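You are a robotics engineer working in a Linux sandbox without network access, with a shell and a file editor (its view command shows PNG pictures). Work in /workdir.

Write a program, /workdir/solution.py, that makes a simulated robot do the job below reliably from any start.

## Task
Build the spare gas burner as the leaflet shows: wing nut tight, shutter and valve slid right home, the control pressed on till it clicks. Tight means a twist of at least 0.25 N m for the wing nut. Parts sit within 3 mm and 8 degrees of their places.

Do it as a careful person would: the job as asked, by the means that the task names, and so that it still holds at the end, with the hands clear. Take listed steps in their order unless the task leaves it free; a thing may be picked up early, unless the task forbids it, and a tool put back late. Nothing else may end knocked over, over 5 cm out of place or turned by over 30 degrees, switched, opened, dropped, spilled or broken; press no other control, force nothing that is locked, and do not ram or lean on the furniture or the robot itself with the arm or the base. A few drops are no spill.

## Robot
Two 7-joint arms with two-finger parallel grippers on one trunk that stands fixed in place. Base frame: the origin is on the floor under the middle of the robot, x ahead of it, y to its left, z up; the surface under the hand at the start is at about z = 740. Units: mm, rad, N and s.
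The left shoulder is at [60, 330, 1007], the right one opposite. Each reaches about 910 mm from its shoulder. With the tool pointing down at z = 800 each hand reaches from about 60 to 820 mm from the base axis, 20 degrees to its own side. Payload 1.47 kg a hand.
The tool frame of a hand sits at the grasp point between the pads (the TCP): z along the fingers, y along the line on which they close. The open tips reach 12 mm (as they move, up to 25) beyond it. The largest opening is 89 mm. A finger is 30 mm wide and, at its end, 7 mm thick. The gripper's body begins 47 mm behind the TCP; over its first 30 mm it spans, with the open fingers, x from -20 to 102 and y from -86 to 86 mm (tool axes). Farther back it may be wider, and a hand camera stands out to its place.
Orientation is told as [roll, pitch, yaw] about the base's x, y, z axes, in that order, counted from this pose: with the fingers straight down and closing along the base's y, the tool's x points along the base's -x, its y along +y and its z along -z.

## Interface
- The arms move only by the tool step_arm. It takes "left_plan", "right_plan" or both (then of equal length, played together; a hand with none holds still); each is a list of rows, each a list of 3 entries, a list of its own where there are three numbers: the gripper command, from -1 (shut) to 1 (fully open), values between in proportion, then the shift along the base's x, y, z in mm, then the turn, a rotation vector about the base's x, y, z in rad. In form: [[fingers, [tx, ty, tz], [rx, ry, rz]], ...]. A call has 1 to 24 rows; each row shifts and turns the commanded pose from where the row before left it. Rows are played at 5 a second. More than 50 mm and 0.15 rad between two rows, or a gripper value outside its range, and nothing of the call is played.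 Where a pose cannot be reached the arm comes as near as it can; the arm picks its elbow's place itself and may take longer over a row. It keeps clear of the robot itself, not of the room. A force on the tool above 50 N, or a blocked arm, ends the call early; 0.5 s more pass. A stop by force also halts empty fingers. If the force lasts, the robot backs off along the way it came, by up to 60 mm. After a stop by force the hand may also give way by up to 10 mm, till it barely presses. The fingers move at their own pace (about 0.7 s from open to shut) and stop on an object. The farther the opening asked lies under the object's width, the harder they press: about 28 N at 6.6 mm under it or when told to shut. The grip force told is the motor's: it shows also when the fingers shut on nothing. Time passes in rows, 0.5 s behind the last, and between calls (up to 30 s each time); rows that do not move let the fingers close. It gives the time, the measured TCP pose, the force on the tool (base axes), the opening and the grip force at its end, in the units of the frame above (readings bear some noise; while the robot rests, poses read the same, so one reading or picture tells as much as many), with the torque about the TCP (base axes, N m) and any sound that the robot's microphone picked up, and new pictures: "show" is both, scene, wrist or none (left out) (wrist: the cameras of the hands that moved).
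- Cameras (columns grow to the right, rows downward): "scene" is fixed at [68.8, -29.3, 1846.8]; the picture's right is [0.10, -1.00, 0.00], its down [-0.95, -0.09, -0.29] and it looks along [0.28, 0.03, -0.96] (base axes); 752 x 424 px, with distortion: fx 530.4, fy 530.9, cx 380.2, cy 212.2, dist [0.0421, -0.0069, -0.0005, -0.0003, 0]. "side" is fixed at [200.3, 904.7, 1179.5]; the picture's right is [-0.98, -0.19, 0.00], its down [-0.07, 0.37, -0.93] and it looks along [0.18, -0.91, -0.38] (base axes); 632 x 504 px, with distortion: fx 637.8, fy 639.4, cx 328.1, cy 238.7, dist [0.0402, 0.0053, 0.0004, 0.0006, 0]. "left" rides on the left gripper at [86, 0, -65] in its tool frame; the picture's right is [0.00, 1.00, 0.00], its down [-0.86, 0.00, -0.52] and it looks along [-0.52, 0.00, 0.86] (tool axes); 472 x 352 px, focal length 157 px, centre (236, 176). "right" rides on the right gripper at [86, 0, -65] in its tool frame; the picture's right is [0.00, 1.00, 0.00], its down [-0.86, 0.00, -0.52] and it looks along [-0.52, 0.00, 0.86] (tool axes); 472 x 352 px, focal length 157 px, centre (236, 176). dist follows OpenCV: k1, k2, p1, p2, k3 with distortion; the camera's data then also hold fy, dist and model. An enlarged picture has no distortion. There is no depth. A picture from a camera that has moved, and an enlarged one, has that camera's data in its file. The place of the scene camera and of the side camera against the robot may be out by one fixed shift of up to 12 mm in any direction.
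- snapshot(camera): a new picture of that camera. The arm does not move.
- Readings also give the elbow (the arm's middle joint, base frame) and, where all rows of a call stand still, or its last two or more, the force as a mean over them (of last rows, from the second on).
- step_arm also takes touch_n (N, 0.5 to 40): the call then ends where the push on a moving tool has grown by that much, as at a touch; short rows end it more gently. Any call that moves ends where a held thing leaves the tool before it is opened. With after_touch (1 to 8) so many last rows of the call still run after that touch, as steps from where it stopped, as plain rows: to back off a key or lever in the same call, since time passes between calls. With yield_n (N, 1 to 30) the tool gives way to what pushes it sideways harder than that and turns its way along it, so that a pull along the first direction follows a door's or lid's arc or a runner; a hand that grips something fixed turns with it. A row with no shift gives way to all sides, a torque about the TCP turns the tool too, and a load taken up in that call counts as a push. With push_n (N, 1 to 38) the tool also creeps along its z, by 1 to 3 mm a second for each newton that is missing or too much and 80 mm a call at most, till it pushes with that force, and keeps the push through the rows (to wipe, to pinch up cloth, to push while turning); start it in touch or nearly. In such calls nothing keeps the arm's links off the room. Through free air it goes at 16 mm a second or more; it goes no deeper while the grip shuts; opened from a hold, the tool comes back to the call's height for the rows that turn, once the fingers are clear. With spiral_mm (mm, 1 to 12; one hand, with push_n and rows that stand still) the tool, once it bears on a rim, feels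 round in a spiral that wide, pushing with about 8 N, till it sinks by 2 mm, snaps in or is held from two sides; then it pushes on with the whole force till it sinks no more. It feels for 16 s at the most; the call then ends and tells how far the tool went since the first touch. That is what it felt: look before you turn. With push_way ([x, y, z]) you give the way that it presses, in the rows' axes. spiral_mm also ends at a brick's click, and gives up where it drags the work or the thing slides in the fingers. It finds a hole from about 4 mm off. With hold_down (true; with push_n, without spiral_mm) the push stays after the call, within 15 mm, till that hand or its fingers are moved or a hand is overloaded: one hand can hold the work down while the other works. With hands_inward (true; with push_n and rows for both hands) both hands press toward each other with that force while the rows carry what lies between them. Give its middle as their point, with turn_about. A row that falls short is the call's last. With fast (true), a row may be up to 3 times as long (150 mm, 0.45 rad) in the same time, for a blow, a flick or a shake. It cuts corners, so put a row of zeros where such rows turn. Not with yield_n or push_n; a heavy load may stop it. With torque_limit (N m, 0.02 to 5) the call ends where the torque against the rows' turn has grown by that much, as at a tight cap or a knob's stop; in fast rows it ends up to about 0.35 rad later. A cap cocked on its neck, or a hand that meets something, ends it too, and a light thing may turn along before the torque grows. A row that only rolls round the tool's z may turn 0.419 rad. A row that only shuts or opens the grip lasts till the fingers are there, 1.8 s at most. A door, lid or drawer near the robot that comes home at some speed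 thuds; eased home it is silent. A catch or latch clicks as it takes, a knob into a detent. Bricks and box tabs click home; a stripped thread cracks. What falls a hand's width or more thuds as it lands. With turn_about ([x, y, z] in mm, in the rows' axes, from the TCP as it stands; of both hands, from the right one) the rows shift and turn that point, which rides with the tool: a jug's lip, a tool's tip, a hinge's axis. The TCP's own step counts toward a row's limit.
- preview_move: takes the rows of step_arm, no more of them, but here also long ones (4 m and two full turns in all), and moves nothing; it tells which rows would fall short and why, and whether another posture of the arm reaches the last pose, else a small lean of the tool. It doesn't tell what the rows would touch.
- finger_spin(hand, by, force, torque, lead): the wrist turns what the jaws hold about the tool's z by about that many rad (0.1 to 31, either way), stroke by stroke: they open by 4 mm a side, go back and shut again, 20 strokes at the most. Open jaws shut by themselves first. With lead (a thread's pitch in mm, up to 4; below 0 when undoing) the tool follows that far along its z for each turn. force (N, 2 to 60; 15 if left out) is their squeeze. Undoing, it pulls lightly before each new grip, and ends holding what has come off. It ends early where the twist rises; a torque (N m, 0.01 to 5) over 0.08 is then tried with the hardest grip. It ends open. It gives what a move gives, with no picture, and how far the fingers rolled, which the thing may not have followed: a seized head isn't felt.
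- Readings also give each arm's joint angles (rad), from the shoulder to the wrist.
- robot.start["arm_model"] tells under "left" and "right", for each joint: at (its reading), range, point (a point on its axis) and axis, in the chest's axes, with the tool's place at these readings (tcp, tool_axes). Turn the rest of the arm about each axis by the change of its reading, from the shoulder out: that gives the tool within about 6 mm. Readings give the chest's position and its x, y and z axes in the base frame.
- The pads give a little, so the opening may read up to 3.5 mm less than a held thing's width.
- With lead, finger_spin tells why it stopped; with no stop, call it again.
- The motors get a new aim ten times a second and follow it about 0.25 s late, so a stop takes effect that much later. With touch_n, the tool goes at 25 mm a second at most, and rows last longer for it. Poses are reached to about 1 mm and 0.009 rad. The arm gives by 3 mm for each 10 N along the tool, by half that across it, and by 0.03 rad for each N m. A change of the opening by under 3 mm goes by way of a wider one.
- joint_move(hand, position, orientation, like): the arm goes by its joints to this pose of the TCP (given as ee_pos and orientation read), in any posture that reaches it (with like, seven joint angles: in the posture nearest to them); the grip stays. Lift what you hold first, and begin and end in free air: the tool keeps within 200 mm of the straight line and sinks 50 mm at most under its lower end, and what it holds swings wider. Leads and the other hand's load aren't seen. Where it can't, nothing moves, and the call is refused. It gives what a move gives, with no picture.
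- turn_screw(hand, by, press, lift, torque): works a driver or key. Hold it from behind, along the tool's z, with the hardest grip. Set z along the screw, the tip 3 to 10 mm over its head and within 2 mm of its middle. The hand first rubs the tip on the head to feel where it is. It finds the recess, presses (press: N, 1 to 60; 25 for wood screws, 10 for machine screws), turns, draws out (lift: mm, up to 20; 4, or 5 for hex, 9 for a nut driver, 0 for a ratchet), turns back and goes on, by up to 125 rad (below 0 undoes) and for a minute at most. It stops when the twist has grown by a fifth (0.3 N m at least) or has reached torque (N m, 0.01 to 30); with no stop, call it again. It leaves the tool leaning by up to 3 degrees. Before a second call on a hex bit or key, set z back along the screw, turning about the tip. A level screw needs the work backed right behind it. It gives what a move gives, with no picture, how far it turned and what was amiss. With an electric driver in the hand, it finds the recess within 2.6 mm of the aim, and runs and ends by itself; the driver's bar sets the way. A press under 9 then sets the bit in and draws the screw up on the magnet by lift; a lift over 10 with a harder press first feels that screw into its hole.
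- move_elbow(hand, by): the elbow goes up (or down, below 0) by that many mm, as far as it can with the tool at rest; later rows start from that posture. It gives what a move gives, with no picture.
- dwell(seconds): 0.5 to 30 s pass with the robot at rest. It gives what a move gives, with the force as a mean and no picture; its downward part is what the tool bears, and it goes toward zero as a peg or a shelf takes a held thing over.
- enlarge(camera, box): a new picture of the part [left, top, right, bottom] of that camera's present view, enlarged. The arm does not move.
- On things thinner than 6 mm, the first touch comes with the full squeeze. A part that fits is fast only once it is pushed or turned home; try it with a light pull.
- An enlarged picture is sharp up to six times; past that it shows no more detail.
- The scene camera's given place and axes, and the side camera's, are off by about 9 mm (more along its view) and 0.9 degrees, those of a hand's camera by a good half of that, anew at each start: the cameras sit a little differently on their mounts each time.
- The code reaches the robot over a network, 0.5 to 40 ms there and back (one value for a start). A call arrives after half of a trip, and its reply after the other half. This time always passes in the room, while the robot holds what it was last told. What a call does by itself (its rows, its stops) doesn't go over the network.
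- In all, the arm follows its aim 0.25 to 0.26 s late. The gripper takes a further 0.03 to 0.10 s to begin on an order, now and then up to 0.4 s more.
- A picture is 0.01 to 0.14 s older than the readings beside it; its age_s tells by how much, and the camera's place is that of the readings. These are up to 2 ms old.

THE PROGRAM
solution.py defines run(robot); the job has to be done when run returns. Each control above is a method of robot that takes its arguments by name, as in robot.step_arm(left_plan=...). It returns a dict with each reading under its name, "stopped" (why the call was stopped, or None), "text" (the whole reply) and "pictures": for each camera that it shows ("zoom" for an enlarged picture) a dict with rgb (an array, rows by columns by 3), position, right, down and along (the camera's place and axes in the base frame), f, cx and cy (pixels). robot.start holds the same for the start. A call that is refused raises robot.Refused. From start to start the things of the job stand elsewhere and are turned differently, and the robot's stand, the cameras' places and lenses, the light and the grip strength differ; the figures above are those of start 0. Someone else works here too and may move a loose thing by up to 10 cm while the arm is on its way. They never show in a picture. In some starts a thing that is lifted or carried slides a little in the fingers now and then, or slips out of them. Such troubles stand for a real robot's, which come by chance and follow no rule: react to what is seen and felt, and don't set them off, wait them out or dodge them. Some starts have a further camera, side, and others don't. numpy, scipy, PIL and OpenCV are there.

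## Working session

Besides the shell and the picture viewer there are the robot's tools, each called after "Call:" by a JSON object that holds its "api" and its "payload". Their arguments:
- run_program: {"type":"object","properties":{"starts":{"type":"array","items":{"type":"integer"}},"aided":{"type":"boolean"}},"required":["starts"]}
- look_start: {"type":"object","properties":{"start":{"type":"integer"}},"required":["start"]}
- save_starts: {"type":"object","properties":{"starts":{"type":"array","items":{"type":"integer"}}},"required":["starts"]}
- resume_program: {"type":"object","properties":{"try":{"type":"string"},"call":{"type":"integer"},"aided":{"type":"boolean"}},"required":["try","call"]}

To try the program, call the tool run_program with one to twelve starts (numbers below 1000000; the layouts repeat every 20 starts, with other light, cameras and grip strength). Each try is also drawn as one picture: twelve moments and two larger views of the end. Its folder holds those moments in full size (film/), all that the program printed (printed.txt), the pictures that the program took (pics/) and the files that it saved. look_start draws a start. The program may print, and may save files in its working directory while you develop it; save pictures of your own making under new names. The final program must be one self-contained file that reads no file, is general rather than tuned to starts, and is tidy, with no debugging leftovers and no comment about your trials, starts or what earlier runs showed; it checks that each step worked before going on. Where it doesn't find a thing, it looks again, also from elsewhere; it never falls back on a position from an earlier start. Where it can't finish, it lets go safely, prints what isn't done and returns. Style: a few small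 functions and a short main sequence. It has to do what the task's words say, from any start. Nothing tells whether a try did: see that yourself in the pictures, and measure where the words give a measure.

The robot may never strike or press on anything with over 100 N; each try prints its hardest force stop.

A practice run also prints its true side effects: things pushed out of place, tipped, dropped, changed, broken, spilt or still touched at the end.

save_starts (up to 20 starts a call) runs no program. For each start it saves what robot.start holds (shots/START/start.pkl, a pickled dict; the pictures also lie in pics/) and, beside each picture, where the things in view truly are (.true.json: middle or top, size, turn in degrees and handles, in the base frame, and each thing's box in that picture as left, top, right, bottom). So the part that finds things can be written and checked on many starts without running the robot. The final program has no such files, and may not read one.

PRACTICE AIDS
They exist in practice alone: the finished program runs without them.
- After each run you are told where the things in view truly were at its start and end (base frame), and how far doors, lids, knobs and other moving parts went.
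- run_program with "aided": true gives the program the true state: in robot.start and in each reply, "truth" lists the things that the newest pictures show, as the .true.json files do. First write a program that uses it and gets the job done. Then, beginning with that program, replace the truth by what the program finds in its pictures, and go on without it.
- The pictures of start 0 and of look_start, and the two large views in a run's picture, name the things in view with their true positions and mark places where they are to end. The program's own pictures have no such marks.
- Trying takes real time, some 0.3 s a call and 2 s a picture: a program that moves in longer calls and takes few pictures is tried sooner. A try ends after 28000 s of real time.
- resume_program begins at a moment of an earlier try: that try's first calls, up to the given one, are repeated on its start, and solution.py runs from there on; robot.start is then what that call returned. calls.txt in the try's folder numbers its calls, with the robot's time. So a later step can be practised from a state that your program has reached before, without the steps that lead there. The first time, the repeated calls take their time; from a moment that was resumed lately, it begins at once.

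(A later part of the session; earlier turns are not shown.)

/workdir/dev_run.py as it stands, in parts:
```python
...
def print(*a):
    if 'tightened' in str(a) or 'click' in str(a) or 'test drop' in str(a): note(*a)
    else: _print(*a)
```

Call:
{"api": "run_program", "payload": {"starts": [312,313,314,315,316,317,318,319,320,321,322,323]}}

```text
start 312: the program ran to its end; ended at 862 s after 653 calls; force stops 0; side effects: none; picture: runs/047_start312/film.png
truly, at the start (base frame, mm): burner stand middle [508.0, -53.0, 798.0], turned -85.0 degrees; drip pan middle [336.0, -483.0, 747.0], turned -94.0 degrees; burner casting middle [317.0, -26.0, 760.0], turned -84.0 degrees; flame ring middle [476.0, -308.0, 749.0], turned -124.0 degrees; burner cap middle [550.0, -529.0, 747.0], turned -147.0 degrees; wind shield middle [490.0, 280.0, 770.0], turned 69.0 degrees; gas valve middle [333.0, -282.0, 769.0], turned -86.0 degrees; air shutter middle [325.0, -163.0, 761.0], turned -12.0 degrees; pot support middle [332.0, 246.0, 793.0], turned 171.0 degrees; pot support middle [325.0, 202.0, 793.0], turned 171.0 degrees; pot support middle [318.0, 159.0, 793.0], turned 171.0 degrees; pot support middle [311.0, 115.0, 793.0], turned 171.0 degrees; wing nut middle [394.0, -329.0, 749.0], turned 85.0 degrees; gas control middle [289.0, -361.0, 749.0], turned -63.0 degrees; leaflet middle [757.0, -2.0, 873.0], turned -93.0 degrees; shutter rest middle [325.0, -163.0, 745.0], turned -102.0 degrees
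truly, at the end (base frame, mm): burner stand middle [508.0, -53.0, 798.0], turned -85.0 degrees; drip pan middle [504.0, -3.0, 787.0], turned -25.0 degrees; burner casting middle [508.0, -51.0, 803.0], turned -86.0 degrees; flame ring middle [503.0, -3.0, 824.0], turned -43.0 degrees; burner cap middle [503.0, -2.0, 840.0], turned -99.0 degrees; wind shield middle [504.0, -2.0, 810.0], turned -85.0 degrees; gas valve middle [516.0, -152.0, 809.0], turned -86.0 degrees; air shutter middle [513.0, -126.0, 808.0], turned 4.0 degrees; pot support middle [449.0, -67.0, 827.0], turned -130.0 degrees; pot support middle [439.0, 52.0, 827.0], turned 140.0 degrees; pot support middle [558.0, 62.0, 827.0], turned 50.0 degrees; pot support middle [568.0, -57.0, 827.0], turned -40.0 degrees; wing nut middle [504.0, -2.0, 856.0], turned 54.0 degrees; gas control middle [516.0, -152.0, 836.0], turned 30.0 degrees
wing nut: tightened with 0.43 N m
control: heard it click
The burner is built.

start 313: the program ran to its end; ended at 845 s after 623 calls; force stops 0; side effects: none; picture: runs/047_start313/film.png
truly, at the start (base frame, mm): burner stand middle [500.0, 53.0, 798.0], turned 90.0 degrees; drip pan middle [310.0, -329.0, 747.0], turned -99.0 degrees; burner casting middle [330.0, 175.0, 760.0], turned -85.0 degrees; flame ring middle [499.0, -175.0, 749.0], turned 7.0 degrees; burner cap middle [540.0, -351.0, 747.0], turned -48.0 degrees; wind shield middle [556.0, 387.0, 770.0], turned 143.0 degrees; gas valve middle [358.0, -10.0, 769.0], turned -98.0 degrees; air shutter middle [298.0, 43.0, 761.0], turned 19.0 degrees; pot support middle [352.0, 441.0, 793.0], turned -178.0 degrees; pot support middle [353.0, 397.0, 793.0], turned -178.0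 degrees; pot support middle [354.0, 353.0, 793.0], turned -178.0 degrees; pot support middle [355.0, 309.0, 793.0], turned -178.0 degrees; wing nut middle [347.0, -108.0, 749.0], turned -170.0 degrees; gas control middle [370.0, -173.0, 749.0], turned -10.0 degrees; shutter rest middle [298.0, 43.0, 745.0], turned -71.0 degrees; support holder middle [345.0, 374.0, 760.0], turned -88.0 degrees
truly, at the end (base frame, mm): burner stand middle [500.0, 53.0, 798.0], turned 90.0 degrees; drip pan middle [500.0, 2.0, 787.0], turned -105.0 degrees; burner casting middle [500.0, 51.0, 803.0], turned 89.0 degrees; flame ring middle [499.0, 3.0, 824.0], turned 31.0 degrees; burner cap middle [499.0, 3.0, 840.0], turned -15.0 degrees; wind shield middle [500.0, 2.0, 810.0], turned 89.0 degrees; gas valve middle [500.0, 153.0, 809.0], turned 89.0 degrees; air shutter middle [501.0, 127.0, 808.0], turned 80.0 degrees; pot support middle [561.0, 63.0, 828.0], turned 45.0 degrees; pot support middle [560.0, -58.0, 827.0], turned -45.0 degrees; pot support middle [440.0, -57.0, 827.0], turned -135.0 degrees; pot support middle [440.0, 63.0, 827.0], turned 135.0 degrees; wing nut middle [500.0, 3.0, 856.0], turned -136.0 degrees; gas control middle [500.0, 153.0, 836.0], turned 47.0 degrees; support holder middle [344.0, 375.0, 760.0], turned -89.0 degrees
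wing nut: tightened with 0.47 N m
control: heard it click
The burner is built.

start 314: the program ran to its end; ended at 908 s after 652 calls; force stops 0; side effects: none; picture: runs/047_start314/film.png
truly, at the start (base frame, mm): burner stand middle [502.0, 40.0, 798.0], turned -88.0 degrees; drip pan middle [291.0, -339.0, 747.0], turned -93.0 degrees; burner casting middle [320.0, 120.0, 760.0], turned -72.0 degrees; flame ring middle [489.0, -207.0, 749.0], turned 174.0 degrees; burner cap middle [465.0, -409.0, 747.0], turned 111.0 degrees; wind shield middle [476.0, 324.0, 770.0], turned 178.0 degrees; gas valve middle [381.0, -217.0, 769.0], turned 139.0 degrees; air shutter middle [303.0, -108.0, 761.0], turned 7.0 degrees; pot support middle [343.0, 427.0, 793.0], turned 180.0 degrees; pot support middle [343.0, 383.0, 793.0], turned 180.0 degrees; pot support middle [343.0, 339.0, 793.0], turned 180.0 degrees; pot support middle [343.0, 295.0, 793.0], turned 180.0 degrees; wing nut middle [419.0, -300.0, 749.0], turned 110.0 degrees; gas control middle [364.0, -123.0, 749.0], turned -72.0 degrees; shutter rest middle [303.0, -108.0, 745.0], turned -83.0 degrees; support holder middle [334.0, 361.0, 760.0], turned -90.0 degrees
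truly, at the end (base frame, mm): burner stand middle [502.0, 40.0, 798.0], turned -88.0 degrees; drip pan middle [499.0, 90.0, 787.0], turned 48.0 degrees; burner casting middle [502.0, 43.0, 803.0], turned -87.0 degrees; flame ring middle [500.0, 91.0, 824.0], turned -116.0 degrees; burner cap middle [500.0, 90.0, 840.0], turned 162.0 degrees; wind shield middle [500.0, 91.0, 810.0], turned -88.0 degrees; gas valve middle [507.0, -59.0, 809.0], turned -88.0 degrees; air shutter middle [506.0, -33.0, 808.0], turned -122.0 degrees; pot support middle [442.0, 28.0, 828.0], turned -133.0 degrees; pot support middle [437.0, 148.0, 827.0], turned 137.0 degrees; pot support middle [557.0, 153.0, 827.0], turned 47.0 degrees; pot support middle [563.0, 33.0, 827.0], turned -43.0 degrees; wing nut middle [500.0, 90.0, 856.0], turned -133.0 degrees; gas control middle [507.0, -60.0, 836.0], turned 1.0 degrees; support holder middle [332.0, 361.0, 760.0], turned -90.0 degrees
drip pan: it slipped out of the fingers
wing nut: tightened with 0.40 N m
control: heard it click
The burner is built.

start 315: the program ran to its end; ended at 912 s after 649 calls; force stops 1, the hardest at 50 N; side effects: none; picture: runs/047_start315/film.png
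truly, at the start (base frame, mm): burner stand middle [545.0, -69.0, 798.0], turned -91.0 degrees; drip pan middle [373.0, -443.0, 747.0], turned -157.0 degrees; burner casting middle [338.0, 28.0, 760.0], turned -94.0 degrees; flame ring middle [597.0, -283.0, 749.0], turned -112.0 degrees; burner cap middle [552.0, -511.0, 747.0], turned -149.0 degrees; wind shield middle [588.0, 215.0, 770.0], turned 170.0 degrees; gas valve middle [401.0, -185.0, 769.0], turned -90.0 degrees; air shutter middle [399.0, -107.0, 761.0], turned 24.0 degrees; pot support middle [356.0, 295.0, 793.0], turned 171.0 degrees; pot support middle [349.0, 252.0, 793.0], turned 171.0 degrees; pot support middle [342.0, 208.0, 793.0], turned 171.0 degrees; pot support middle [335.0, 165.0, 793.0], turned 171.0 degrees; wing nut middle [483.0, -311.0, 749.0], turned -79.0 degrees; gas control middle [359.0, -262.0, 749.0], turned -34.0 degrees; shutter rest middle [399.0, -107.0, 745.0], turned -66.0 degrees; support holder middle [337.0, 232.0, 760.0], turned -99.0 degrees
truly, at the end (base frame, mm): burner stand middle [545.0, -69.0, 798.0], turned -91.0 degrees; drip pan middle [547.0, -18.0, 787.0], turned -101.0 degrees; burner casting middle [545.0, -66.0, 803.0], turned -91.0 degrees; flame ring middle [547.0, -17.0, 824.0], turned -76.0 degrees; burner cap middle [547.0, -18.0, 840.0], turned -93.0 degrees; wind shield middle [547.0, -17.0, 810.0], turned -91.0 degrees; gas valve middle [543.0, -168.0, 809.0], turned -91.0 degrees; air shutter middle [543.0, -141.0, 808.0], turned 179.0 degrees; pot support middle [485.0, -77.0, 827.0], turned -136.0 degrees; pot support middle [488.0, 43.0, 827.0], turned 134.0 degrees; pot support middle [608.0, 40.0, 827.0], turned 44.0 degrees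; pot support middle [605.0, -79.0, 827.0], turned -46.0 degrees; wing nut middle [546.0, -18.0, 856.0], turned 42.0 degrees; gas control middle [543.0, -169.0, 836.0], turned 41.0 degrees; support holder middle [336.0, 232.0, 760.0], turned -99.0 degrees
flame ring: the fingers did not close on it as they should
cap: it slid in the fingers
wing nut: tightened with 0.47 N m
control: heard it click
The burner is built.

start 316: the program ran to its end; ended at 880 s after 675 calls; force stops 0; side effects: none; picture: runs/047_start316/film.png
truly, at the start (base frame, mm): burner stand middle [515.0, 111.0, 798.0], turned -88.0 degrees; drip pan middle [416.0, -394.0, 747.0], turned 176.0 degrees; burner casting middle [280.0, 157.0, 760.0], turned -91.0 degrees; flame ring middle [597.0, -264.0, 749.0], turned -111.0 degrees; burner cap middle [592.0, -385.0, 747.0], turned -112.0 degrees; wind shield middle [526.0, 411.0, 770.0], turned -64.0 degrees; gas valve middle [370.0, 5.0, 769.0], turned -68.0 degrees; air shutter middle [318.0, -70.0, 761.0], turned 18.0 degrees; pot support middle [347.0, 485.0, 793.0], turned 172.0 degrees; pot support middle [341.0, 441.0, 793.0], turned 172.0 degrees; pot support middle [335.0, 398.0, 793.0], turned 172.0 degrees; pot support middle [329.0, 354.0, 793.0], turned 172.0 degrees; wing nut middle [351.0, -128.0, 749.0], turned -149.0 degrees; gas control middle [427.0, -133.0, 749.0], turned 158.0 degrees; shutter rest middle [318.0, -70.0, 745.0], turned -72.0 degrees; support holder middle [329.0, 421.0, 760.0], turned -98.0 degrees
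truly, at the end (base frame, mm): burner stand middle [515.0, 111.0, 798.0], turned -88.0 degrees; drip pan middle [513.0, 161.0, 787.0], turned -40.0 degrees; burner casting middle [515.0, 114.0, 803.0], turned -89.0 degrees; flame ring middle [514.0, 162.0, 824.0], turned -32.0 degrees; burner cap middle [514.0, 162.0, 840.0], turned -53.0 degrees; wind shield middle [515.0, 162.0, 810.0], turned -88.0 degrees; gas valve middle [518.0, 12.0, 809.0], turned -88.0 degrees; air shutter middle [517.0, 38.0, 808.0], turned -124.0 degrees; pot support middle [456.0, 100.0, 827.0], turned -133.0 degrees; pot support middle [452.0, 220.0, 827.0], turned 137.0 degrees; pot support middle [572.0, 223.0, 827.0], turned 47.0 degrees; pot support middle [576.0, 103.0, 827.0], turned -43.0 degrees; wing nut middle [514.0, 161.0, 856.0], turned -128.0 degrees; gas control middle [518.0, 11.0, 836.0], turned -136.0 degrees; support holder middle [326.0, 422.0, 760.0], turned -97.0 degrees
wing nut: tightened with 0.49 N m
control: heard it click
The burner is built.

start 317: the program ran to its end; ended at 865 s after 673 calls; force stops 0; side effects: none; picture: runs/047_start317/film.png
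truly, at the start (base frame, mm): burner stand middle [543.0, 12.0, 798.0], turned -83.0 degrees; drip pan middle [416.0, -484.0, 747.0], turned -13.0 degrees; burner casting middle [329.0, 136.0, 760.0], turned -92.0 degrees; flame ring middle [665.0, -260.0, 749.0], turned 172.0 degrees; burner cap middle [588.0, -447.0, 747.0], turned 18.0 degrees; wind shield middle [574.0, 297.0, 770.0], turned -45.0 degrees; gas valve middle [511.0, -200.0, 769.0], turned -102.0 degrees; air shutter middle [396.0, -134.0, 761.0], turned 0.0 degrees; pot support middle [361.0, 395.0, 793.0], turned -170.0 degrees; pot support middle [368.0, 352.0, 793.0], turned -170.0 degrees; pot support middle [375.0, 308.0, 793.0], turned -170.0 degrees; pot support middle [383.0, 265.0, 793.0], turned -170.0 degrees; wing nut middle [584.0, -234.0, 749.0], turned 85.0 degrees; gas control middle [416.0, -348.0, 749.0], turned -2.0 degrees; shutter rest middle [396.0, -134.0, 745.0], turned -90.0 degrees; support holder middle [363.0, 329.0, 760.0], turned -80.0 degrees
truly, at the end (base frame, mm): burner stand middle [543.0, 12.0, 798.0], turned -83.0 degrees; drip pan middle [537.0, 62.0, 787.0], turned -12.0 degrees; burner casting middle [542.0, 15.0, 803.0], turned -83.0 degrees; flame ring middle [537.0, 63.0, 824.0], turned -110.0 degrees; burner cap middle [536.0, 63.0, 840.0], turned 82.0 degrees; wind shield middle [537.0, 63.0, 810.0], turned -83.0 degrees; gas valve middle [556.0, -86.0, 809.0], turned -83.0 degrees; air shutter middle [551.0, -60.0, 808.0], turned -172.0 degrees; pot support middle [485.0, -5.0, 827.0], turned -128.0 degrees; pot support middle [469.0, 114.0, 827.0], turned 142.0 degrees; pot support middle [588.0, 129.0, 827.0], turned 52.0 degrees; pot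 support middle [604.0, 11.0, 827.0], turned -38.0 degrees; wing nut middle [536.0, 62.0, 856.0], turned 59.0 degrees; gas control middle [556.0, -87.0, 836.0], turned 95.0 degrees; support holder middle [362.0, 328.0, 760.0], turned -80.0 degrees
wing nut: tightened with 0.43 N m
control: heard it click
The burner is built.

start 318: the program ran to its end; ended at 1013 s after 770 calls; force stops 0; side effects: none; picture: runs/047_start318/film.png
truly, at the start (base frame, mm): burner stand middle [542.0, 68.0, 798.0], turned -96.0 degrees; drip pan middle [381.0, -287.0, 747.0], turned -74.0 degrees; burner casting middle [361.0, 148.0, 760.0], turned 78.0 degrees; flame ring middle [598.0, -188.0, 749.0], turned -79.0 degrees; burner cap middle [588.0, -336.0, 747.0], turned 99.0 degrees; wind shield middle [628.0, 460.0, 770.0], turned 35.0 degrees; gas valve middle [347.0, -90.0, 769.0], turned 0.0 degrees; air shutter middle [370.0, -22.0, 761.0], turned -17.0 degrees; pot support middle [360.0, 450.0, 793.0], turned -175.0 degrees; pot support middle [364.0, 406.0, 793.0], turned -175.0 degrees; pot support middle [368.0, 363.0, 793.0], turned -175.0 degrees; pot support middle [372.0, 319.0, 793.0], turned -175.0 degrees; wing nut middle [486.0, -155.0, 749.0], turned -21.0 degrees; gas control middle [408.0, -146.0, 749.0], turned 104.0 degrees; shutter rest middle [370.0, -22.0, 745.0], turned -107.0 degrees; support holder middle [357.0, 384.0, 760.0], turned -85.0 degrees
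truly, at the end (base frame, mm): burner stand middle [542.0, 69.0, 798.0], turned -96.0 degrees; drip pan middle [548.0, 119.0, 787.0], turned 60.0 degrees; burner casting middle [543.0, 71.0, 803.0], turned -96.0 degrees; flame ring middle [548.0, 119.0, 824.0], turned -10.0 degrees; burner cap middle [548.0, 119.0, 840.0], turned 154.0 degrees; wind shield middle [548.0, 120.0, 810.0], turned -96.0 degrees; gas valve middle [532.0, -30.0, 809.0], turned -96.0 degrees; air shutter middle [535.0, -4.0, 808.0], turned -6.0 degrees; pot support middle [481.0, 66.0, 827.0], turned -141.0 degrees; pot support middle [494.0, 185.0, 827.0], turned 129.0 degrees; pot support middle [613.0, 172.0, 827.0], turned 39.0 degrees; pot support middle [601.0, 53.0, 827.0], turned -51.0 degrees; wing nut middle [547.0, 119.0, 856.0], turned -140.0 degrees; gas control middle [532.0, -31.0, 836.0], turned 74.0 degrees; support holder middle [355.0, 382.0, 760.0], turned -85.0 degrees
wing nut: tightened with 0.46 N m
control: it is not where it was seen before
control: heard it click
control: it does not seem to sit right
The burner is built.

start 319: the program ran to its end; ended at 917 s after 694 calls; force stops 0; side effects: none; picture: runs/047_start319/film.png
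truly, at the start (base frame, mm): burner stand middle [627.0, 32.0, 798.0], turned -86.0 degrees; drip pan middle [435.0, -357.0, 747.0], turned 180.0 degrees; burner casting middle [438.0, 128.0, 760.0], turned -85.0 degrees; flame ring middle [721.0, -207.0, 749.0], turned 88.0 degrees; burner cap middle [515.0, -204.0, 747.0], turned -13.0 degrees; wind shield middle [732.0, 363.0, 770.0], turned -7.0 degrees; gas valve middle [455.0, -82.0, 769.0], turned 14.0 degrees; air shutter middle [464.0, -2.0, 761.0], turned -6.0 degrees; pot support middle [450.0, 453.0, 793.0], turned -155.0 degrees; pot support middle [469.0, 413.0, 793.0], turned -155.0 degrees; pot support middle [488.0, 374.0, 793.0], turned -155.0 degrees; pot support middle [507.0, 334.0, 793.0], turned -155.0 degrees; wing nut middle [584.0, -333.0, 749.0], turned -70.0 degrees; gas control middle [425.0, -168.0, 749.0], turned -10.0 degrees; shutter rest middle [464.0, -2.0, 745.0], turned -96.0 degrees; support holder middle [471.0, 390.0, 760.0], turned -65.0 degrees
truly, at the end (base frame, mm): burner stand middle [627.0, 32.0, 798.0], turned -86.0 degrees; drip pan middle [623.0, 83.0, 787.0], turned -67.0 degrees; burner casting middle [626.0, 35.0, 803.0], turned -86.0 degrees; flame ring middle [623.0, 83.0, 824.0], turned 149.0 degrees; burner cap middle [623.0, 81.0, 840.0], turned 33.0 degrees; wind shield middle [624.0, 82.0, 810.0], turned -86.0 degrees; gas valve middle [634.0, -67.0, 809.0], turned -86.0 degrees; air shutter middle [631.0, -40.0, 808.0], turned -176.0 degrees; pot support middle [568.0, 18.0, 827.0], turned -131.0 degrees; pot support middle [559.0, 138.0, 827.0], turned 139.0 degrees; pot support middle [679.0, 146.0, 827.0], turned 49.0 degrees; pot support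 middle [687.0, 27.0, 827.0], turned -41.0 degrees; wing nut middle [623.0, 82.0, 856.0], turned 51.0 degrees; gas control middle [634.0, -68.0, 836.0], turned 51.0 degrees; support holder middle [470.0, 389.0, 760.0], turned -65.0 degrees
drip pan: it slipped out of the fingers
wing nut: tightened with 0.50 N m
control: heard it click
The burner is built.

start 320: the program ran to its end; ended at 996 s after 720 calls; force stops 0; side effects: none; picture: runs/047_start320/film.png
truly, at the start (base frame, mm): burner stand middle [488.0, 68.0, 798.0], turned -97.0 degrees; drip pan middle [333.0, -416.0, 747.0], turned 153.0 degrees; burner casting middle [298.0, 102.0, 760.0], turned -90.0 degrees; flame ring middle [521.0, -183.0, 749.0], turned 145.0 degrees; burner cap middle [516.0, -307.0, 747.0], turned -3.0 degrees; wind shield middle [462.0, 398.0, 770.0], turned 168.0 degrees; gas valve middle [311.0, -124.0, 769.0], turned -59.0 degrees; air shutter middle [307.0, -47.0, 761.0], turned -16.0 degrees; pot support middle [312.0, 394.0, 793.0], turned 174.0 degrees; pot support middle [307.0, 350.0, 793.0], turned 174.0 degrees; pot support middle [302.0, 306.0, 793.0], turned 174.0 degrees; pot support middle [297.0, 262.0, 793.0], turned 174.0 degrees; wing nut middle [375.0, -119.0, 749.0], turned -12.0 degrees; gas control middle [265.0, -294.0, 749.0], turned 161.0 degrees; support holder middle [296.0, 329.0, 760.0], turned -96.0 degrees; shutter rest middle [307.0, -47.0, 745.0], turned -106.0 degrees
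truly, at the end (base frame, mm): burner stand middle [488.0, 68.0, 798.0], turned -97.0 degrees; drip pan middle [494.0, 119.0, 787.0], turned -179.0 degrees; burner casting middle [488.0, 71.0, 803.0], turned -97.0 degrees; flame ring middle [494.0, 119.0, 824.0], turned -166.0 degrees; burner cap middle [495.0, 119.0, 840.0], turned 38.0 degrees; wind shield middle [494.0, 119.0, 810.0], turned -97.0 degrees; gas valve middle [476.0, -30.0, 809.0], turned -97.0 degrees; air shutter middle [479.0, -4.0, 808.0], turned 174.0 degrees; pot support middle [427.0, 66.0, 828.0], turned -142.0 degrees; pot support middle [442.0, 185.0, 827.0], turned 128.0 degrees; pot support middle [561.0, 171.0, 827.0], turned 38.0 degrees; pot support middle [546.0, 52.0, 827.0], turned -52.0 degrees; wing nut middle [494.0, 119.0, 856.0], turned 47.0 degrees; gas control middle [476.0, -31.0, 836.0], turned -125.0 degrees; support holder middle [294.0, 328.0, 760.0], turned -97.0 degrees
casting: it slipped out of the fingers
wing nut: tightened with 0.47 N m
wind shield: it slipped out of the fingers
control: heard it click
The burner is built.

start 321: the program ran to its end; ended at 803 s after 584 calls; force stops 0; side effects: none; picture: runs/047_start321/film.png
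truly, at the start (base frame, mm): burner stand middle [623.0, -32.0, 798.0], turned -87.0 degrees; drip pan middle [492.0, -460.0, 747.0], turned -73.0 degrees; burner casting middle [425.0, 7.0, 760.0], turned -90.0 degrees; flame ring middle [606.0, -239.0, 749.0], turned 0.0 degrees; burner cap middle [647.0, -459.0, 747.0], turned -143.0 degrees; wind shield middle [739.0, 269.0, 770.0], turned -35.0 degrees; gas valve middle [468.0, -219.0, 769.0], turned 60.0 degrees; air shutter middle [454.0, -139.0, 761.0], turned 6.0 degrees; pot support middle [469.0, 315.0, 793.0], turned -166.0 degrees; pot support middle [480.0, 272.0, 793.0], turned -166.0 degrees; pot support middle [491.0, 230.0, 793.0], turned -166.0 degrees; pot support middle [502.0, 187.0, 793.0], turned -166.0 degrees; wing nut middle [672.0, -362.0, 749.0], turned -158.0 degrees; gas control middle [412.0, -295.0, 749.0], turned -65.0 degrees; support holder middle [477.0, 249.0, 760.0], turned -76.0 degrees; shutter rest middle [454.0, -139.0, 745.0], turned -84.0 degrees
truly, at the end (base frame, mm): burner stand middle [623.0, -32.0, 798.0], turned -87.0 degrees; drip pan middle [620.0, 19.0, 787.0], turned -76.0 degrees; burner casting middle [623.0, -29.0, 803.0], turned -87.0 degrees; flame ring middle [621.0, 20.0, 824.0], turned 14.0 degrees; burner cap middle [620.0, 19.0, 840.0], turned -68.0 degrees; wind shield middle [621.0, 19.0, 810.0], turned -87.0 degrees; gas valve middle [629.0, -131.0, 809.0], turned -87.0 degrees; air shutter middle [627.0, -104.0, 808.0], turned -25.0 degrees; pot support middle [564.0, -45.0, 827.0], turned -132.0 degrees; pot support middle [557.0, 75.0, 827.0], turned 138.0 degrees; pot support middle [677.0, 81.0, 827.0], turned 48.0 degrees; pot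 support middle [683.0, -38.0, 827.0], turned -42.0 degrees; wing nut middle [620.0, 19.0, 856.0], turned -132.0 degrees; gas control middle [629.0, -132.0, 836.0], turned 13.0 degrees; support holder middle [476.0, 249.0, 760.0], turned -76.0 degrees
wing nut: tightened with 0.48 N m
control: heard it click
The burner is built.

start 322: the program ran to its end; ended at 862 s after 620 calls; force stops 0; side effects: none; picture: runs/047_start322/film.png
truly, at the start (base frame, mm): burner stand middle [489.0, -51.0, 798.0], turned 88.0 degrees; drip pan middle [401.0, -393.0, 747.0], turned 123.0 degrees; burner casting middle [276.0, 68.0, 760.0], turned -63.0 degrees; flame ring middle [658.0, -265.0, 749.0], turned 100.0 degrees; burner cap middle [545.0, -347.0, 747.0], turned -178.0 degrees; wind shield middle [506.0, 390.0, 770.0], turned -143.0 degrees; gas valve middle [334.0, -216.0, 769.0], turned 64.0 degrees; air shutter middle [272.0, -80.0, 761.0], turned 23.0 degrees; pot support middle [325.0, 411.0, 793.0], turned -173.0 degrees; pot support middle [330.0, 367.0, 793.0], turned -173.0 degrees; pot support middle [336.0, 323.0, 793.0], turned -173.0 degrees; pot support middle [341.0, 280.0, 793.0], turned -173.0 degrees; wing nut middle [389.0, -241.0, 749.0], turned -74.0 degrees; gas control middle [274.0, -184.0, 749.0], turned 69.0 degrees; shutter rest middle [272.0, -80.0, 745.0], turned -67.0 degrees; leaflet middle [731.0, 74.0, 873.0], turned -91.0 degrees
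truly, at the end (base frame, mm): burner stand middle [489.0, -51.0, 798.0], turned 88.0 degrees; drip pan middle [488.0, -101.0, 787.0], turned -179.0 degrees; burner casting middle [490.0, -52.0, 803.0], turned 88.0 degrees; flame ring middle [488.0, -100.0, 824.0], turned 174.0 degrees; burner cap middle [488.0, -101.0, 840.0], turned -164.0 degrees; wind shield middle [487.0, -102.0, 810.0], turned 88.0 degrees; gas valve middle [491.0, 49.0, 809.0], turned 88.0 degrees; air shutter middle [492.0, 23.0, 808.0], turned 87.0 degrees; pot support middle [549.0, -43.0, 827.0], turned 43.0 degrees; pot support middle [546.0, -163.0, 827.0], turned -47.0 degrees; pot support middle [426.0, -160.0, 827.0], turned -137.0 degrees; pot support middle [429.0, -40.0, 827.0], turned 133.0 degrees; wing nut middle [488.0, -101.0, 856.0], turned -143.0 degrees; gas control middle [491.0, 49.0, 836.0], turned 113.0 degrees; support holder middle [323.0, 344.0, 760.0], turned -83.0 degrees
wing nut: tightened with 0.50 N m
control: heard it click
The burner is built.

start 323: the program ran to its end; ended at 891 s after 685 calls; force stops 0; side effects: none; picture: runs/047_start323/film.png
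truly, at the start (base frame, mm): burner stand middle [572.0, -30.0, 798.0], turned -83.0 degrees; drip pan middle [398.0, -365.0, 747.0], turned -86.0 degrees; burner casting middle [391.0, 97.0, 760.0], turned -89.0 degrees; flame ring middle [576.0, -269.0, 749.0], turned 3.0 degrees; burner cap middle [568.0, -403.0, 747.0], turned 82.0 degrees; wind shield middle [614.0, 371.0, 770.0], turned 29.0 degrees; gas valve middle [430.0, -159.0, 769.0], turned -80.0 degrees; air shutter middle [367.0, -43.0, 761.0], turned 9.0 degrees; pot support middle [433.0, 403.0, 793.0], turned 163.0 degrees; pot support middle [420.0, 361.0, 793.0], turned 163.0 degrees; pot support middle [408.0, 319.0, 793.0], turned 163.0 degrees; pot support middle [395.0, 277.0, 793.0], turned 163.0 degrees; wing nut middle [444.0, -256.0, 749.0], turned -167.0 degrees; gas control middle [369.0, -203.0, 749.0], turned -107.0 degrees; shutter rest middle [367.0, -43.0, 745.0], turned -81.0 degrees; support holder middle [406.0, 343.0, 760.0], turned -107.0 degrees
truly, at the end (base frame, mm): burner stand middle [572.0, -30.0, 798.0], turned -83.0 degrees; drip pan middle [566.0, 22.0, 787.0], turned -126.0 degrees; burner casting middle [572.0, -27.0, 803.0], turned -83.0 degrees; flame ring middle [566.0, 21.0, 824.0], turned 40.0 degrees; burner cap middle [567.0, 21.0, 840.0], turned 135.0 degrees; wind shield middle [566.0, 21.0, 810.0], turned -83.0 degrees; gas valve middle [584.0, -128.0, 809.0], turned -83.0 degrees; air shutter middle [581.0, -102.0, 808.0], turned -48.0 degrees; pot support middle [514.0, -46.0, 827.0], turned -128.0 degrees; pot support middle [500.0, 73.0, 827.0], turned 142.0 degrees; pot support middle [619.0, 87.0, 827.0], turned 52.0 degrees; pot support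 middle [633.0, -32.0, 828.0], turned -38.0 degrees; wing nut middle [566.0, 21.0, 856.0], turned -124.0 degrees; gas control middle [584.0, -129.0, 836.0], turned -37.0 degrees; support holder middle [404.0, 343.0, 760.0], turned -106.0 degrees
wing nut: tightened with 0.50 N m
control: heard it click
The burner is built.
```

```bash
cd /workdir && ls runs/047_start315 runs/047_start315/film; grep -n -i -v "^[0-9]* *[0-9.]* s \(step_arm\|enlarge\|snapshot\|joint_move\) *$" runs/047_start315/calls.txt | cut -c1-220 | head -40; ls runs/047_start315/pics | grep png | sed -n '45,100p' | tr '\n' ' '
```

```text
runs/047_start315:
calls.txt
film
film.png
pics
printed.txt
solution.py

runs/047_start315/film:
00_0s.png
01_28s.png
02_78s.png
03_109s.png
04_170s.png
05_221s.png
06_310s.png
07_385s.png
08_477s.png
09_590s.png
10_812s.png
11_912s.png
120_zoom.png 130_zoom.png 131_zoom.png 137_zoom.png 139_zoom.png 141_zoom.png 142_zoom.png 153_zoom.png 164_zoom.png 165_zoom.png 166_zoom.png 170_zoom.png 173_zoom.png 175_zoom.png 176_zoom.png 185_zoom.png 196_zoom.png 201_zoom.png 205_zoom.png 209_zoom.png 214_zoom.png 228_zoom.png 229_zoom.png 238_zoom.png 241_zoom.png 244_zoom.png 247_zoom.png 249_zoom.png 251_zoom.png 252_zoom.png 257_zoom.png 277_zoom.png 281_zoom.png 285_zoom.png 290_zoom.png 294_zoom.png 305_zoom.png 306_zoom.png 310_zoom.png 312_zoom.png 314_zoom.png 315_zoom.png 320_zoom.png 333_zoom.png 334_zoom.png 337_zoom.png 341_zoom.png 349_zoom.png 356_zoom.png 363_zoom.png 370_zoom.png 377_zoom.png 382_zoom.png 389_zoom.png 396_zoom.png 403_zoom.png 
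```

View /workdir/runs/047_start315/film.png

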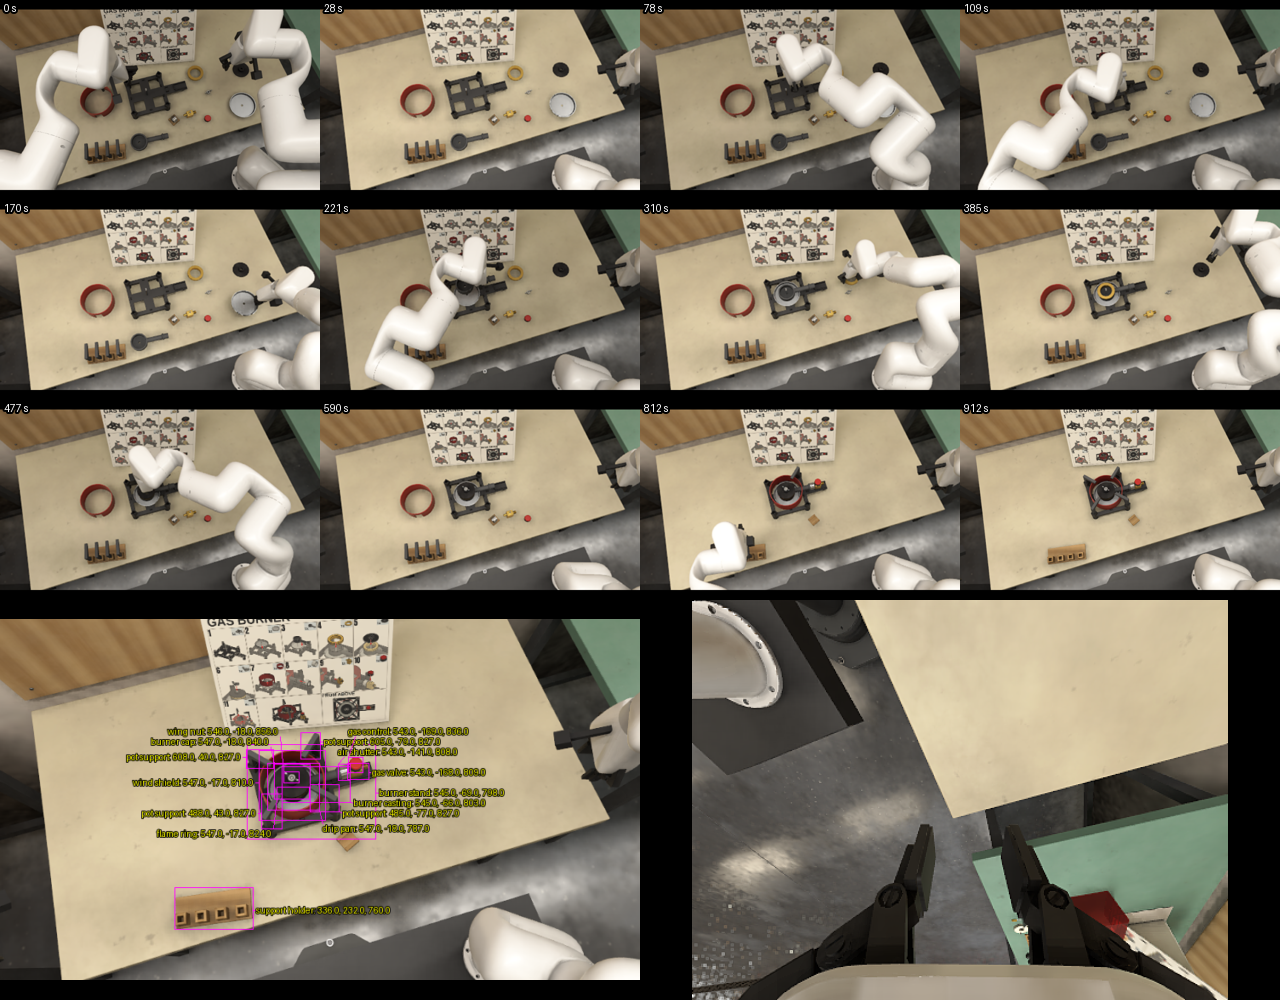

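```bash
cd /workdir && sed -n '176,282p' runs/047_start315/calls.txt | awk '{printf "%s:%s:%s ", $1,$2,substr($4,1,4)}'; python - <<'P'
import cv2,numpy as np
ids=[185,196,201,214,228,229,244,247,249,251,252,257,277,281,290,294]
ims=[]
for i in ids:
    im=cv2.resize(cv2.imread(f'/workdir/runs/047_start315/pics/{i}_zoom.png'),(320,240));cv2.putText(im,str(i),(5,20),0,.6,(0,0,255),2);ims.append(im)
cv2.imwrite('/tmp/m.png',np.vstack([np.hstack(ims[k:k+4]) for k in range(0,16,4)]))
P
```

```text
176:276.6:step 177:279.5:step 178:280.4:step 179:280.4:enla 180:281.5:step 181:284.4:step 182:285.3:step 183:285.3:enla 184:294.2:step 185:298.1:step 186:301.9:step 187:301.9:enla 188:304.6:step 189:305.3:step 190:306.0:step 191:307.7:step 192:308.4:step 193:309.2:step 194:309.9:step 195:311.3:step 196:312.5:step 197:314.0:step 198:317.7:step 199:320.1:step 200:320.1:enla 201:320.5:enla 202:322.1:step 203:322.8:step 204:323.5:step 205:324.2:step 206:324.9:step 207:325.6:step 208:327.0:step 209:327.0:enla 210:328.4:step 211:329.5:step 212:329.5:enla 213:330.7:step 214:331.9:step 215:331.9:enla 216:333.1:step 217:334.5:step 218:334.5:enla 219:335.8:step 220:335.8:enla 221:338.9:step 222:338.9:enla 223:339.0:enla 224:340.4:step 225:344.7:step 226:348.1:step 227:348.1:enla 228:351.0:step 229:351.7:step 230:352.4:step 231:353.1:step 232:354.4:step 233:355.1:step 234:355.8:step 235:356.5:step 236:357.2:step 237:357.9:step 238:358.9:step 239:360.1:step 240:361.6:step 241:362.6:step 242:364.5:step 243:366.0:step 244:370.1:step 245:371.0:step 246:371.0:enla 247:372.1:step 248:375.0:step 249:375.9:step 250:375.9:enla 251:376.9:step 252:379.9:step 253:380.8:step 254:380.8:enla 255:381.8:step 256:384.7:step 257:385.6:step 258:385.6:enla 259:392.8:step 260:396.9:step 261:400.4:step 262:400.4:enla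 263:403.2:step 264:403.9:step 265:405.2:step 266:405.9:step 267:407.0:step 268:408.2:step 269:409.7:step 270:414.6:step 271:415.6:step 272:415.6:enla 273:415.9:enla 274:417.6:step 275:418.3:step 276:421.2:step 277:421.2:enla 278:422.5:step 279:422.5:enla 280:425.6:step 281:425.7:enla 282:425.8:enla 
```

View /tmp/m.png

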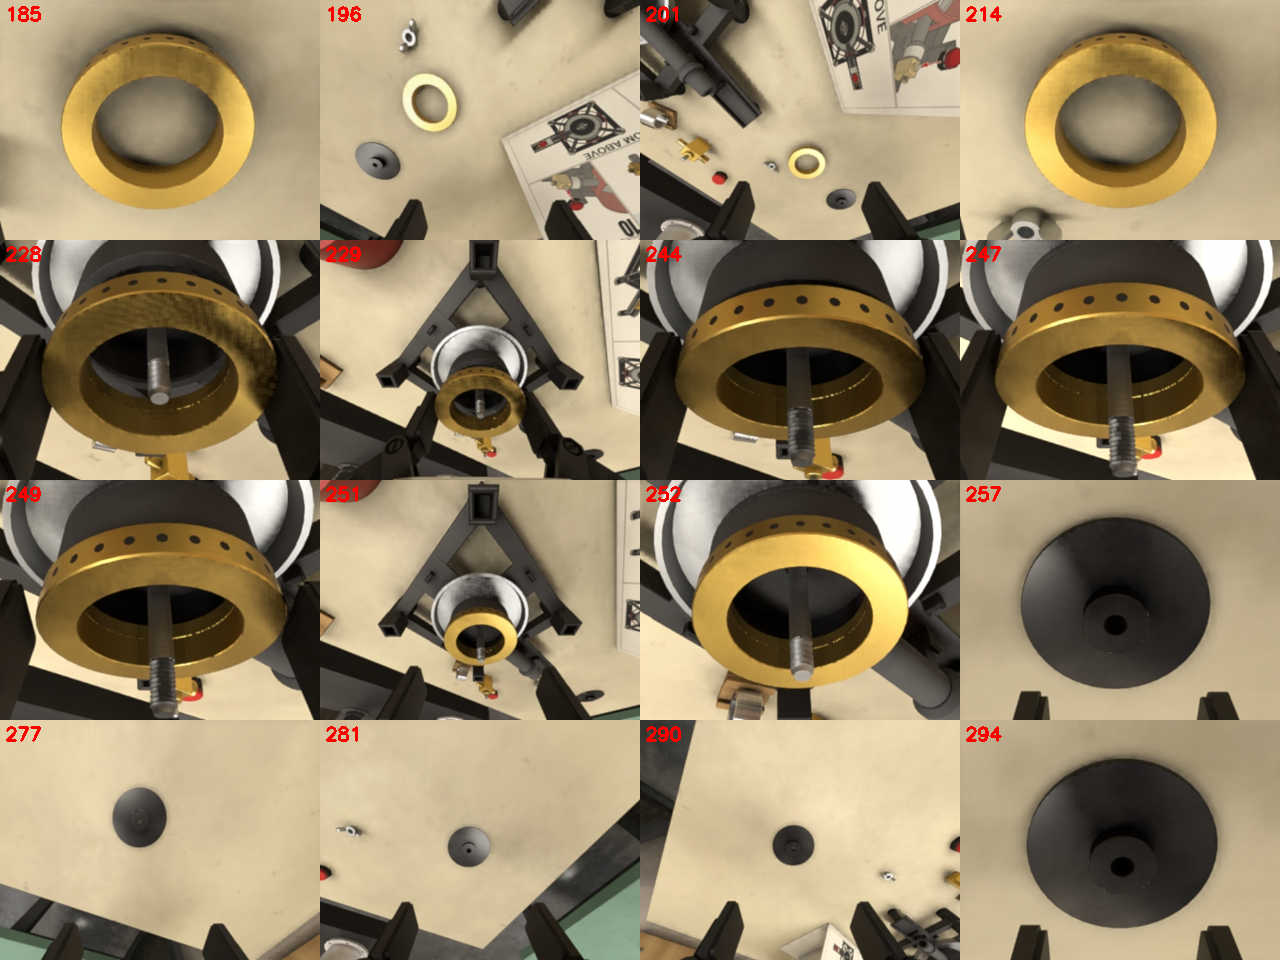

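```bash
cd /workdir && cp solution.py final_047.py && rm -rf src_v5 && cp -r src src_v5 && sed -n '152,176p' runs/047_start315/calls.txt | awk '{printf "%s:%s:%s ", $1,$2,substr($4,1,4)}'; cat > solution.py <<'P'
def run(robot):
    s=robot.start
    print({k:s[k] for k in s if k.startswith('right_') and 'elbow' not in k},s.get('stopped'))
P
```

```text
152:236.7:enla 153:236.8:enla 154:238.5:step 155:243.8:step 156:244.8:step 157:246.4:join 158:247.5:step 159:251.0:step 160:255.3:step 161:255.3:enla 162:257.9:step 163:258.6:step 164:260.3:step 165:261.0:step 166:262.4:step 167:263.7:step 168:265.6:step 169:269.7:step 170:270.6:step 171:270.6:enla 172:271.7:step 173:274.6:step 174:275.5:step 175:275.5:enla 176:276.6:step 
```

Call:
{"api": "resume_program", "payload": {"try": "047_start315", "call": 166}}

```text
start 315: the program ran to its end; ended at 262 s after 0 calls; force stops 1, the hardest at 50 N; side effects: none; picture: runs/048_start315/film.png
truly, at the start (base frame, mm): burner stand middle [545.0, -69.0, 798.0], turned -91.0 degrees; drip pan middle [373.0, -443.0, 747.0], turned -157.0 degrees; burner casting middle [338.0, 28.0, 760.0], turned -94.0 degrees; flame ring middle [597.0, -283.0, 749.0], turned -112.0 degrees; burner cap middle [552.0, -511.0, 747.0], turned -149.0 degrees; wind shield middle [588.0, 215.0, 770.0], turned 170.0 degrees; gas valve middle [401.0, -185.0, 769.0], turned -90.0 degrees; air shutter middle [399.0, -107.0, 761.0], turned 24.0 degrees; pot support middle [356.0, 295.0, 793.0], turned 171.0 degrees; pot support middle [349.0, 252.0, 793.0], turned 171.0 degrees; pot support middle [342.0, 208.0, 793.0], turned 171.0 degrees; pot support middle [335.0, 165.0, 793.0], turned 171.0 degrees; wing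 nut middle [483.0, -311.0, 749.0], turned -79.0 degrees; gas control middle [359.0, -262.0, 749.0], turned -34.0 degrees; shutter rest middle [399.0, -107.0, 745.0], turned -66.0 degrees; support holder middle [337.0, 232.0, 760.0], turned -99.0 degrees
truly, at the end (base frame, mm): burner stand middle [545.0, -69.0, 798.0], turned -91.0 degrees; drip pan middle [547.0, -18.0, 787.0], turned -101.0 degrees; burner casting middle [545.0, -67.0, 803.0], turned -91.0 degrees; flame ring middle [552.0, -350.0, 749.0], turned -112.0 degrees; burner cap middle [552.0, -511.0, 747.0], turned -149.0 degrees; wind shield middle [588.0, 215.0, 770.0], turned 170.0 degrees; gas valve middle [401.0, -185.0, 769.0], turned -90.0 degrees; air shutter middle [399.0, -107.0, 761.0], turned 24.0 degrees; pot support middle [356.0, 295.0, 793.0], turned 171.0 degrees; pot support middle [349.0, 252.0, 793.0], turned 171.0 degrees; pot support middle [342.0, 208.0, 793.0], turned 171.0 degrees; pot support middle [335.0, 165.0, 793.0], turned 171.0 degrees; wing nut middle [483.0, -311.0, 749.0], turned -79.0 degrees; gas control middle [359.0, -262.0, 749.0], turned -34.0 degrees; shutter rest middle [399.0, -107.0, 745.0], turned -66.0 degrees; leaflet middle [806.0, -118.0, 873.0], turned -102.0 degrees
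{'right_ee_pos': [596.7, -283.2, 764.4], 'right_orientation': [0.0, 0.0, -2.913], 'right_wrist_force': [-0.2, -0.3, 2.1], 'right_mean force': [-0.59, 0.0, 3.3], 'right_torque': [-0.01, 0.02, 0.0], 'right_width': 0.1, 'right_grasp_force': 20.4, 'right_joint angles': [-0.225, 0.552, 0.33, 1.953, -0.272, 0.681, 0.044]} stopped in row 1 (right hand): the force on the tool passed its limit at 50 N (the readings are from after the stop); the commanded pose is now the measured one
```

Call:
{"api": "resume_program", "payload": {"try": "047_start315", "call": 165}}

```text
start 315: the program ran to its end; ended at 261 s after 0 calls; force stops 0; side effects: none; picture: runs/049_start315/film.png
truly, at the start (base frame, mm): burner stand middle [545.0, -69.0, 798.0], turned -91.0 degrees; drip pan middle [373.0, -443.0, 747.0], turned -157.0 degrees; burner casting middle [338.0, 28.0, 760.0], turned -94.0 degrees; flame ring middle [597.0, -283.0, 749.0], turned -112.0 degrees; burner cap middle [552.0, -511.0, 747.0], turned -149.0 degrees; wind shield middle [588.0, 215.0, 770.0], turned 170.0 degrees; gas valve middle [401.0, -185.0, 769.0], turned -90.0 degrees; air shutter middle [399.0, -107.0, 761.0], turned 24.0 degrees; pot support middle [356.0, 295.0, 793.0], turned 171.0 degrees; pot support middle [349.0, 252.0, 793.0], turned 171.0 degrees; pot support middle [342.0, 208.0, 793.0], turned 171.0 degrees; pot support middle [335.0, 165.0, 793.0], turned 171.0 degrees; wing nut middle [483.0, -311.0, 749.0], turned -79.0 degrees; gas control middle [359.0, -262.0, 749.0], turned -34.0 degrees; shutter rest middle [399.0, -107.0, 745.0], turned -66.0 degrees; support holder middle [337.0, 232.0, 760.0], turned -99.0 degrees
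truly, at the end (base frame, mm): burner stand middle [545.0, -69.0, 798.0], turned -91.0 degrees; drip pan middle [547.0, -18.0, 787.0], turned -101.0 degrees; burner casting middle [545.0, -67.0, 803.0], turned -91.0 degrees; flame ring middle [552.0, -350.0, 749.0], turned -112.0 degrees; burner cap middle [552.0, -511.0, 747.0], turned -149.0 degrees; wind shield middle [588.0, 215.0, 770.0], turned 170.0 degrees; gas valve middle [401.0, -185.0, 769.0], turned -90.0 degrees; air shutter middle [399.0, -107.0, 761.0], turned 24.0 degrees; pot support middle [356.0, 295.0, 793.0], turned 171.0 degrees; pot support middle [349.0, 252.0, 793.0], turned 171.0 degrees; pot support middle [342.0, 208.0, 793.0], turned 171.0 degrees; pot support middle [335.0, 165.0, 793.0], turned 171.0 degrees; wing nut middle [483.0, -311.0, 749.0], turned -79.0 degrees; gas control middle [359.0, -262.0, 749.0], turned -34.0 degrees; shutter rest middle [399.0, -107.0, 745.0], turned -66.0 degrees; leaflet middle [806.0, -118.0, 873.0], turned -102.0 degrees
{'right_ee_pos': [596.3, -283.2, 760.7], 'right_orientation': [0.0, -0.004, -2.913], 'right_wrist_force': [-0.1, -0.2, 0.7], 'right_torque': [0.0, -0.01, 0.04], 'right_width': 88.9, 'right_grasp_force': 0.0, 'right_joint angles': [-0.223, 0.559, 0.326, 1.951, -0.276, 0.677, 0.045]} None
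```

Call:
{"api": "resume_program", "payload": {"try": "047_start315", "call": 238}}

```text
start 315: the program ran to its end; ended at 359 s after 0 calls; force stops 1, the hardest at 50 N; side effects: gb lid is still touched; picture: runs/050_start315/film.png
truly, at the start (base frame, mm): burner stand middle [545.0, -69.0, 798.0], turned -91.0 degrees; drip pan middle [373.0, -443.0, 747.0], turned -157.0 degrees; burner casting middle [338.0, 28.0, 760.0], turned -94.0 degrees; flame ring middle [597.0, -283.0, 749.0], turned -112.0 degrees; burner cap middle [552.0, -511.0, 747.0], turned -149.0 degrees; wind shield middle [588.0, 215.0, 770.0], turned 170.0 degrees; gas valve middle [401.0, -185.0, 769.0], turned -90.0 degrees; air shutter middle [399.0, -107.0, 761.0], turned 24.0 degrees; pot support middle [356.0, 295.0, 793.0], turned 171.0 degrees; pot support middle [349.0, 252.0, 793.0], turned 171.0 degrees; pot support middle [342.0, 208.0, 793.0], turned 171.0 degrees; pot support middle [335.0, 165.0, 793.0], turned 171.0 degrees; wing nut middle [483.0, -311.0, 749.0], turned -79.0 degrees; gas control middle [359.0, -262.0, 749.0], turned -34.0 degrees; shutter rest middle [399.0, -107.0, 745.0], turned -66.0 degrees; support holder middle [337.0, 232.0, 760.0], turned -99.0 degrees
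truly, at the end (base frame, mm): burner stand middle [545.0, -69.0, 798.0], turned -91.0 degrees; drip pan middle [547.0, -18.0, 787.0], turned -101.0 degrees; burner casting middle [545.0, -66.0, 803.0], turned -91.0 degrees; flame ring middle [547.0, -17.0, 825.0], turned -76.0 degrees; burner cap middle [552.0, -512.0, 747.0], turned -150.0 degrees; wind shield middle [588.0, 215.0, 770.0], turned 170.0 degrees; gas valve middle [401.0, -185.0, 769.0], turned -90.0 degrees; air shutter middle [399.0, -107.0, 761.0], turned 24.0 degrees; pot support middle [356.0, 295.0, 793.0], turned 171.0 degrees; pot support middle [349.0, 252.0, 793.0], turned 171.0 degrees; pot support middle [342.0, 208.0, 793.0], turned 171.0 degrees; pot support middle [335.0, 165.0, 793.0], turned 171.0 degrees; wing nut middle [483.0, -311.0, 749.0], turned -79.0 degrees; gas control middle [359.0, -262.0, 749.0], turned -34.0 degrees; support holder middle [337.0, 232.0, 760.0], turned -99.0 degrees; shutter rest middle [399.0, -107.0, 745.0], turned -66.0 degrees
{'right_ee_pos': [550.9, -511.7, 771.0], 'right_orientation': [0.003, -0.002, 2.873], 'right_wrist_force': [-0.1, -0.8, 1.1], 'right_mean force': [-0.06, -0.3, -0.11], 'right_torque': [0.01, -0.05, -0.02], 'right_width': 27.3, 'right_grasp_force': 28.3, 'right_joint angles': [-0.497, 0.475, 0.148, 2.023, -0.119, 0.653, -0.002]} None
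```

Call:
{"api": "resume_program", "payload": {"try": "047_start315", "call": 239}}

```text
start 315: the program ran to its end; ended at 360 s after 0 calls; force stops 0; side effects: gb lid is still touched; picture: runs/051_start315/film.png
truly, at the start (base frame, mm): burner stand middle [545.0, -69.0, 798.0], turned -91.0 degrees; drip pan middle [373.0, -443.0, 747.0], turned -157.0 degrees; burner casting middle [338.0, 28.0, 760.0], turned -94.0 degrees; flame ring middle [597.0, -283.0, 749.0], turned -112.0 degrees; burner cap middle [552.0, -511.0, 747.0], turned -149.0 degrees; wind shield middle [588.0, 215.0, 770.0], turned 170.0 degrees; gas valve middle [401.0, -185.0, 769.0], turned -90.0 degrees; air shutter middle [399.0, -107.0, 761.0], turned 24.0 degrees; pot support middle [356.0, 295.0, 793.0], turned 171.0 degrees; pot support middle [349.0, 252.0, 793.0], turned 171.0 degrees; pot support middle [342.0, 208.0, 793.0], turned 171.0 degrees; pot support middle [335.0, 165.0, 793.0], turned 171.0 degrees; wing nut middle [483.0, -311.0, 749.0], turned -79.0 degrees; gas control middle [359.0, -262.0, 749.0], turned -34.0 degrees; shutter rest middle [399.0, -107.0, 745.0], turned -66.0 degrees; support holder middle [337.0, 232.0, 760.0], turned -99.0 degrees
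truly, at the end (base frame, mm): burner stand middle [545.0, -69.0, 798.0], turned -91.0 degrees; drip pan middle [547.0, -18.0, 787.0], turned -101.0 degrees; burner casting middle [545.0, -66.0, 803.0], turned -91.0 degrees; flame ring middle [547.0, -17.0, 825.0], turned -76.0 degrees; burner cap middle [552.0, -511.0, 759.0], turned -150.0 degrees; wind shield middle [588.0, 215.0, 770.0], turned 170.0 degrees; gas valve middle [401.0, -185.0, 769.0], turned -90.0 degrees; air shutter middle [399.0, -107.0, 761.0], turned 24.0 degrees; pot support middle [356.0, 295.0, 793.0], turned 171.0 degrees; pot support middle [349.0, 252.0, 793.0], turned 171.0 degrees; pot support middle [342.0, 208.0, 793.0], turned 171.0 degrees; pot support middle [335.0, 165.0, 793.0], turned 171.0 degrees; wing nut middle [483.0, -311.0, 749.0], turned -79.0 degrees; gas control middle [359.0, -262.0, 749.0], turned -34.0 degrees; support holder middle [337.0, 232.0, 760.0], turned -99.0 degrees; shutter rest middle [399.0, -107.0, 745.0], turned -66.0 degrees
{'right_ee_pos': [551.1, -510.8, 783.1], 'right_orientation': [0.005, -0.004, 2.873], 'right_wrist_force': [-0.1, -0.2, -1.0], 'right_torque': [0.0, -0.01, 0.04], 'right_width': 27.3, 'right_grasp_force': 27.9, 'right_joint angles': [-0.497, 0.449, 0.152, 2.021, -0.113, 0.681, -0.003]} None
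```

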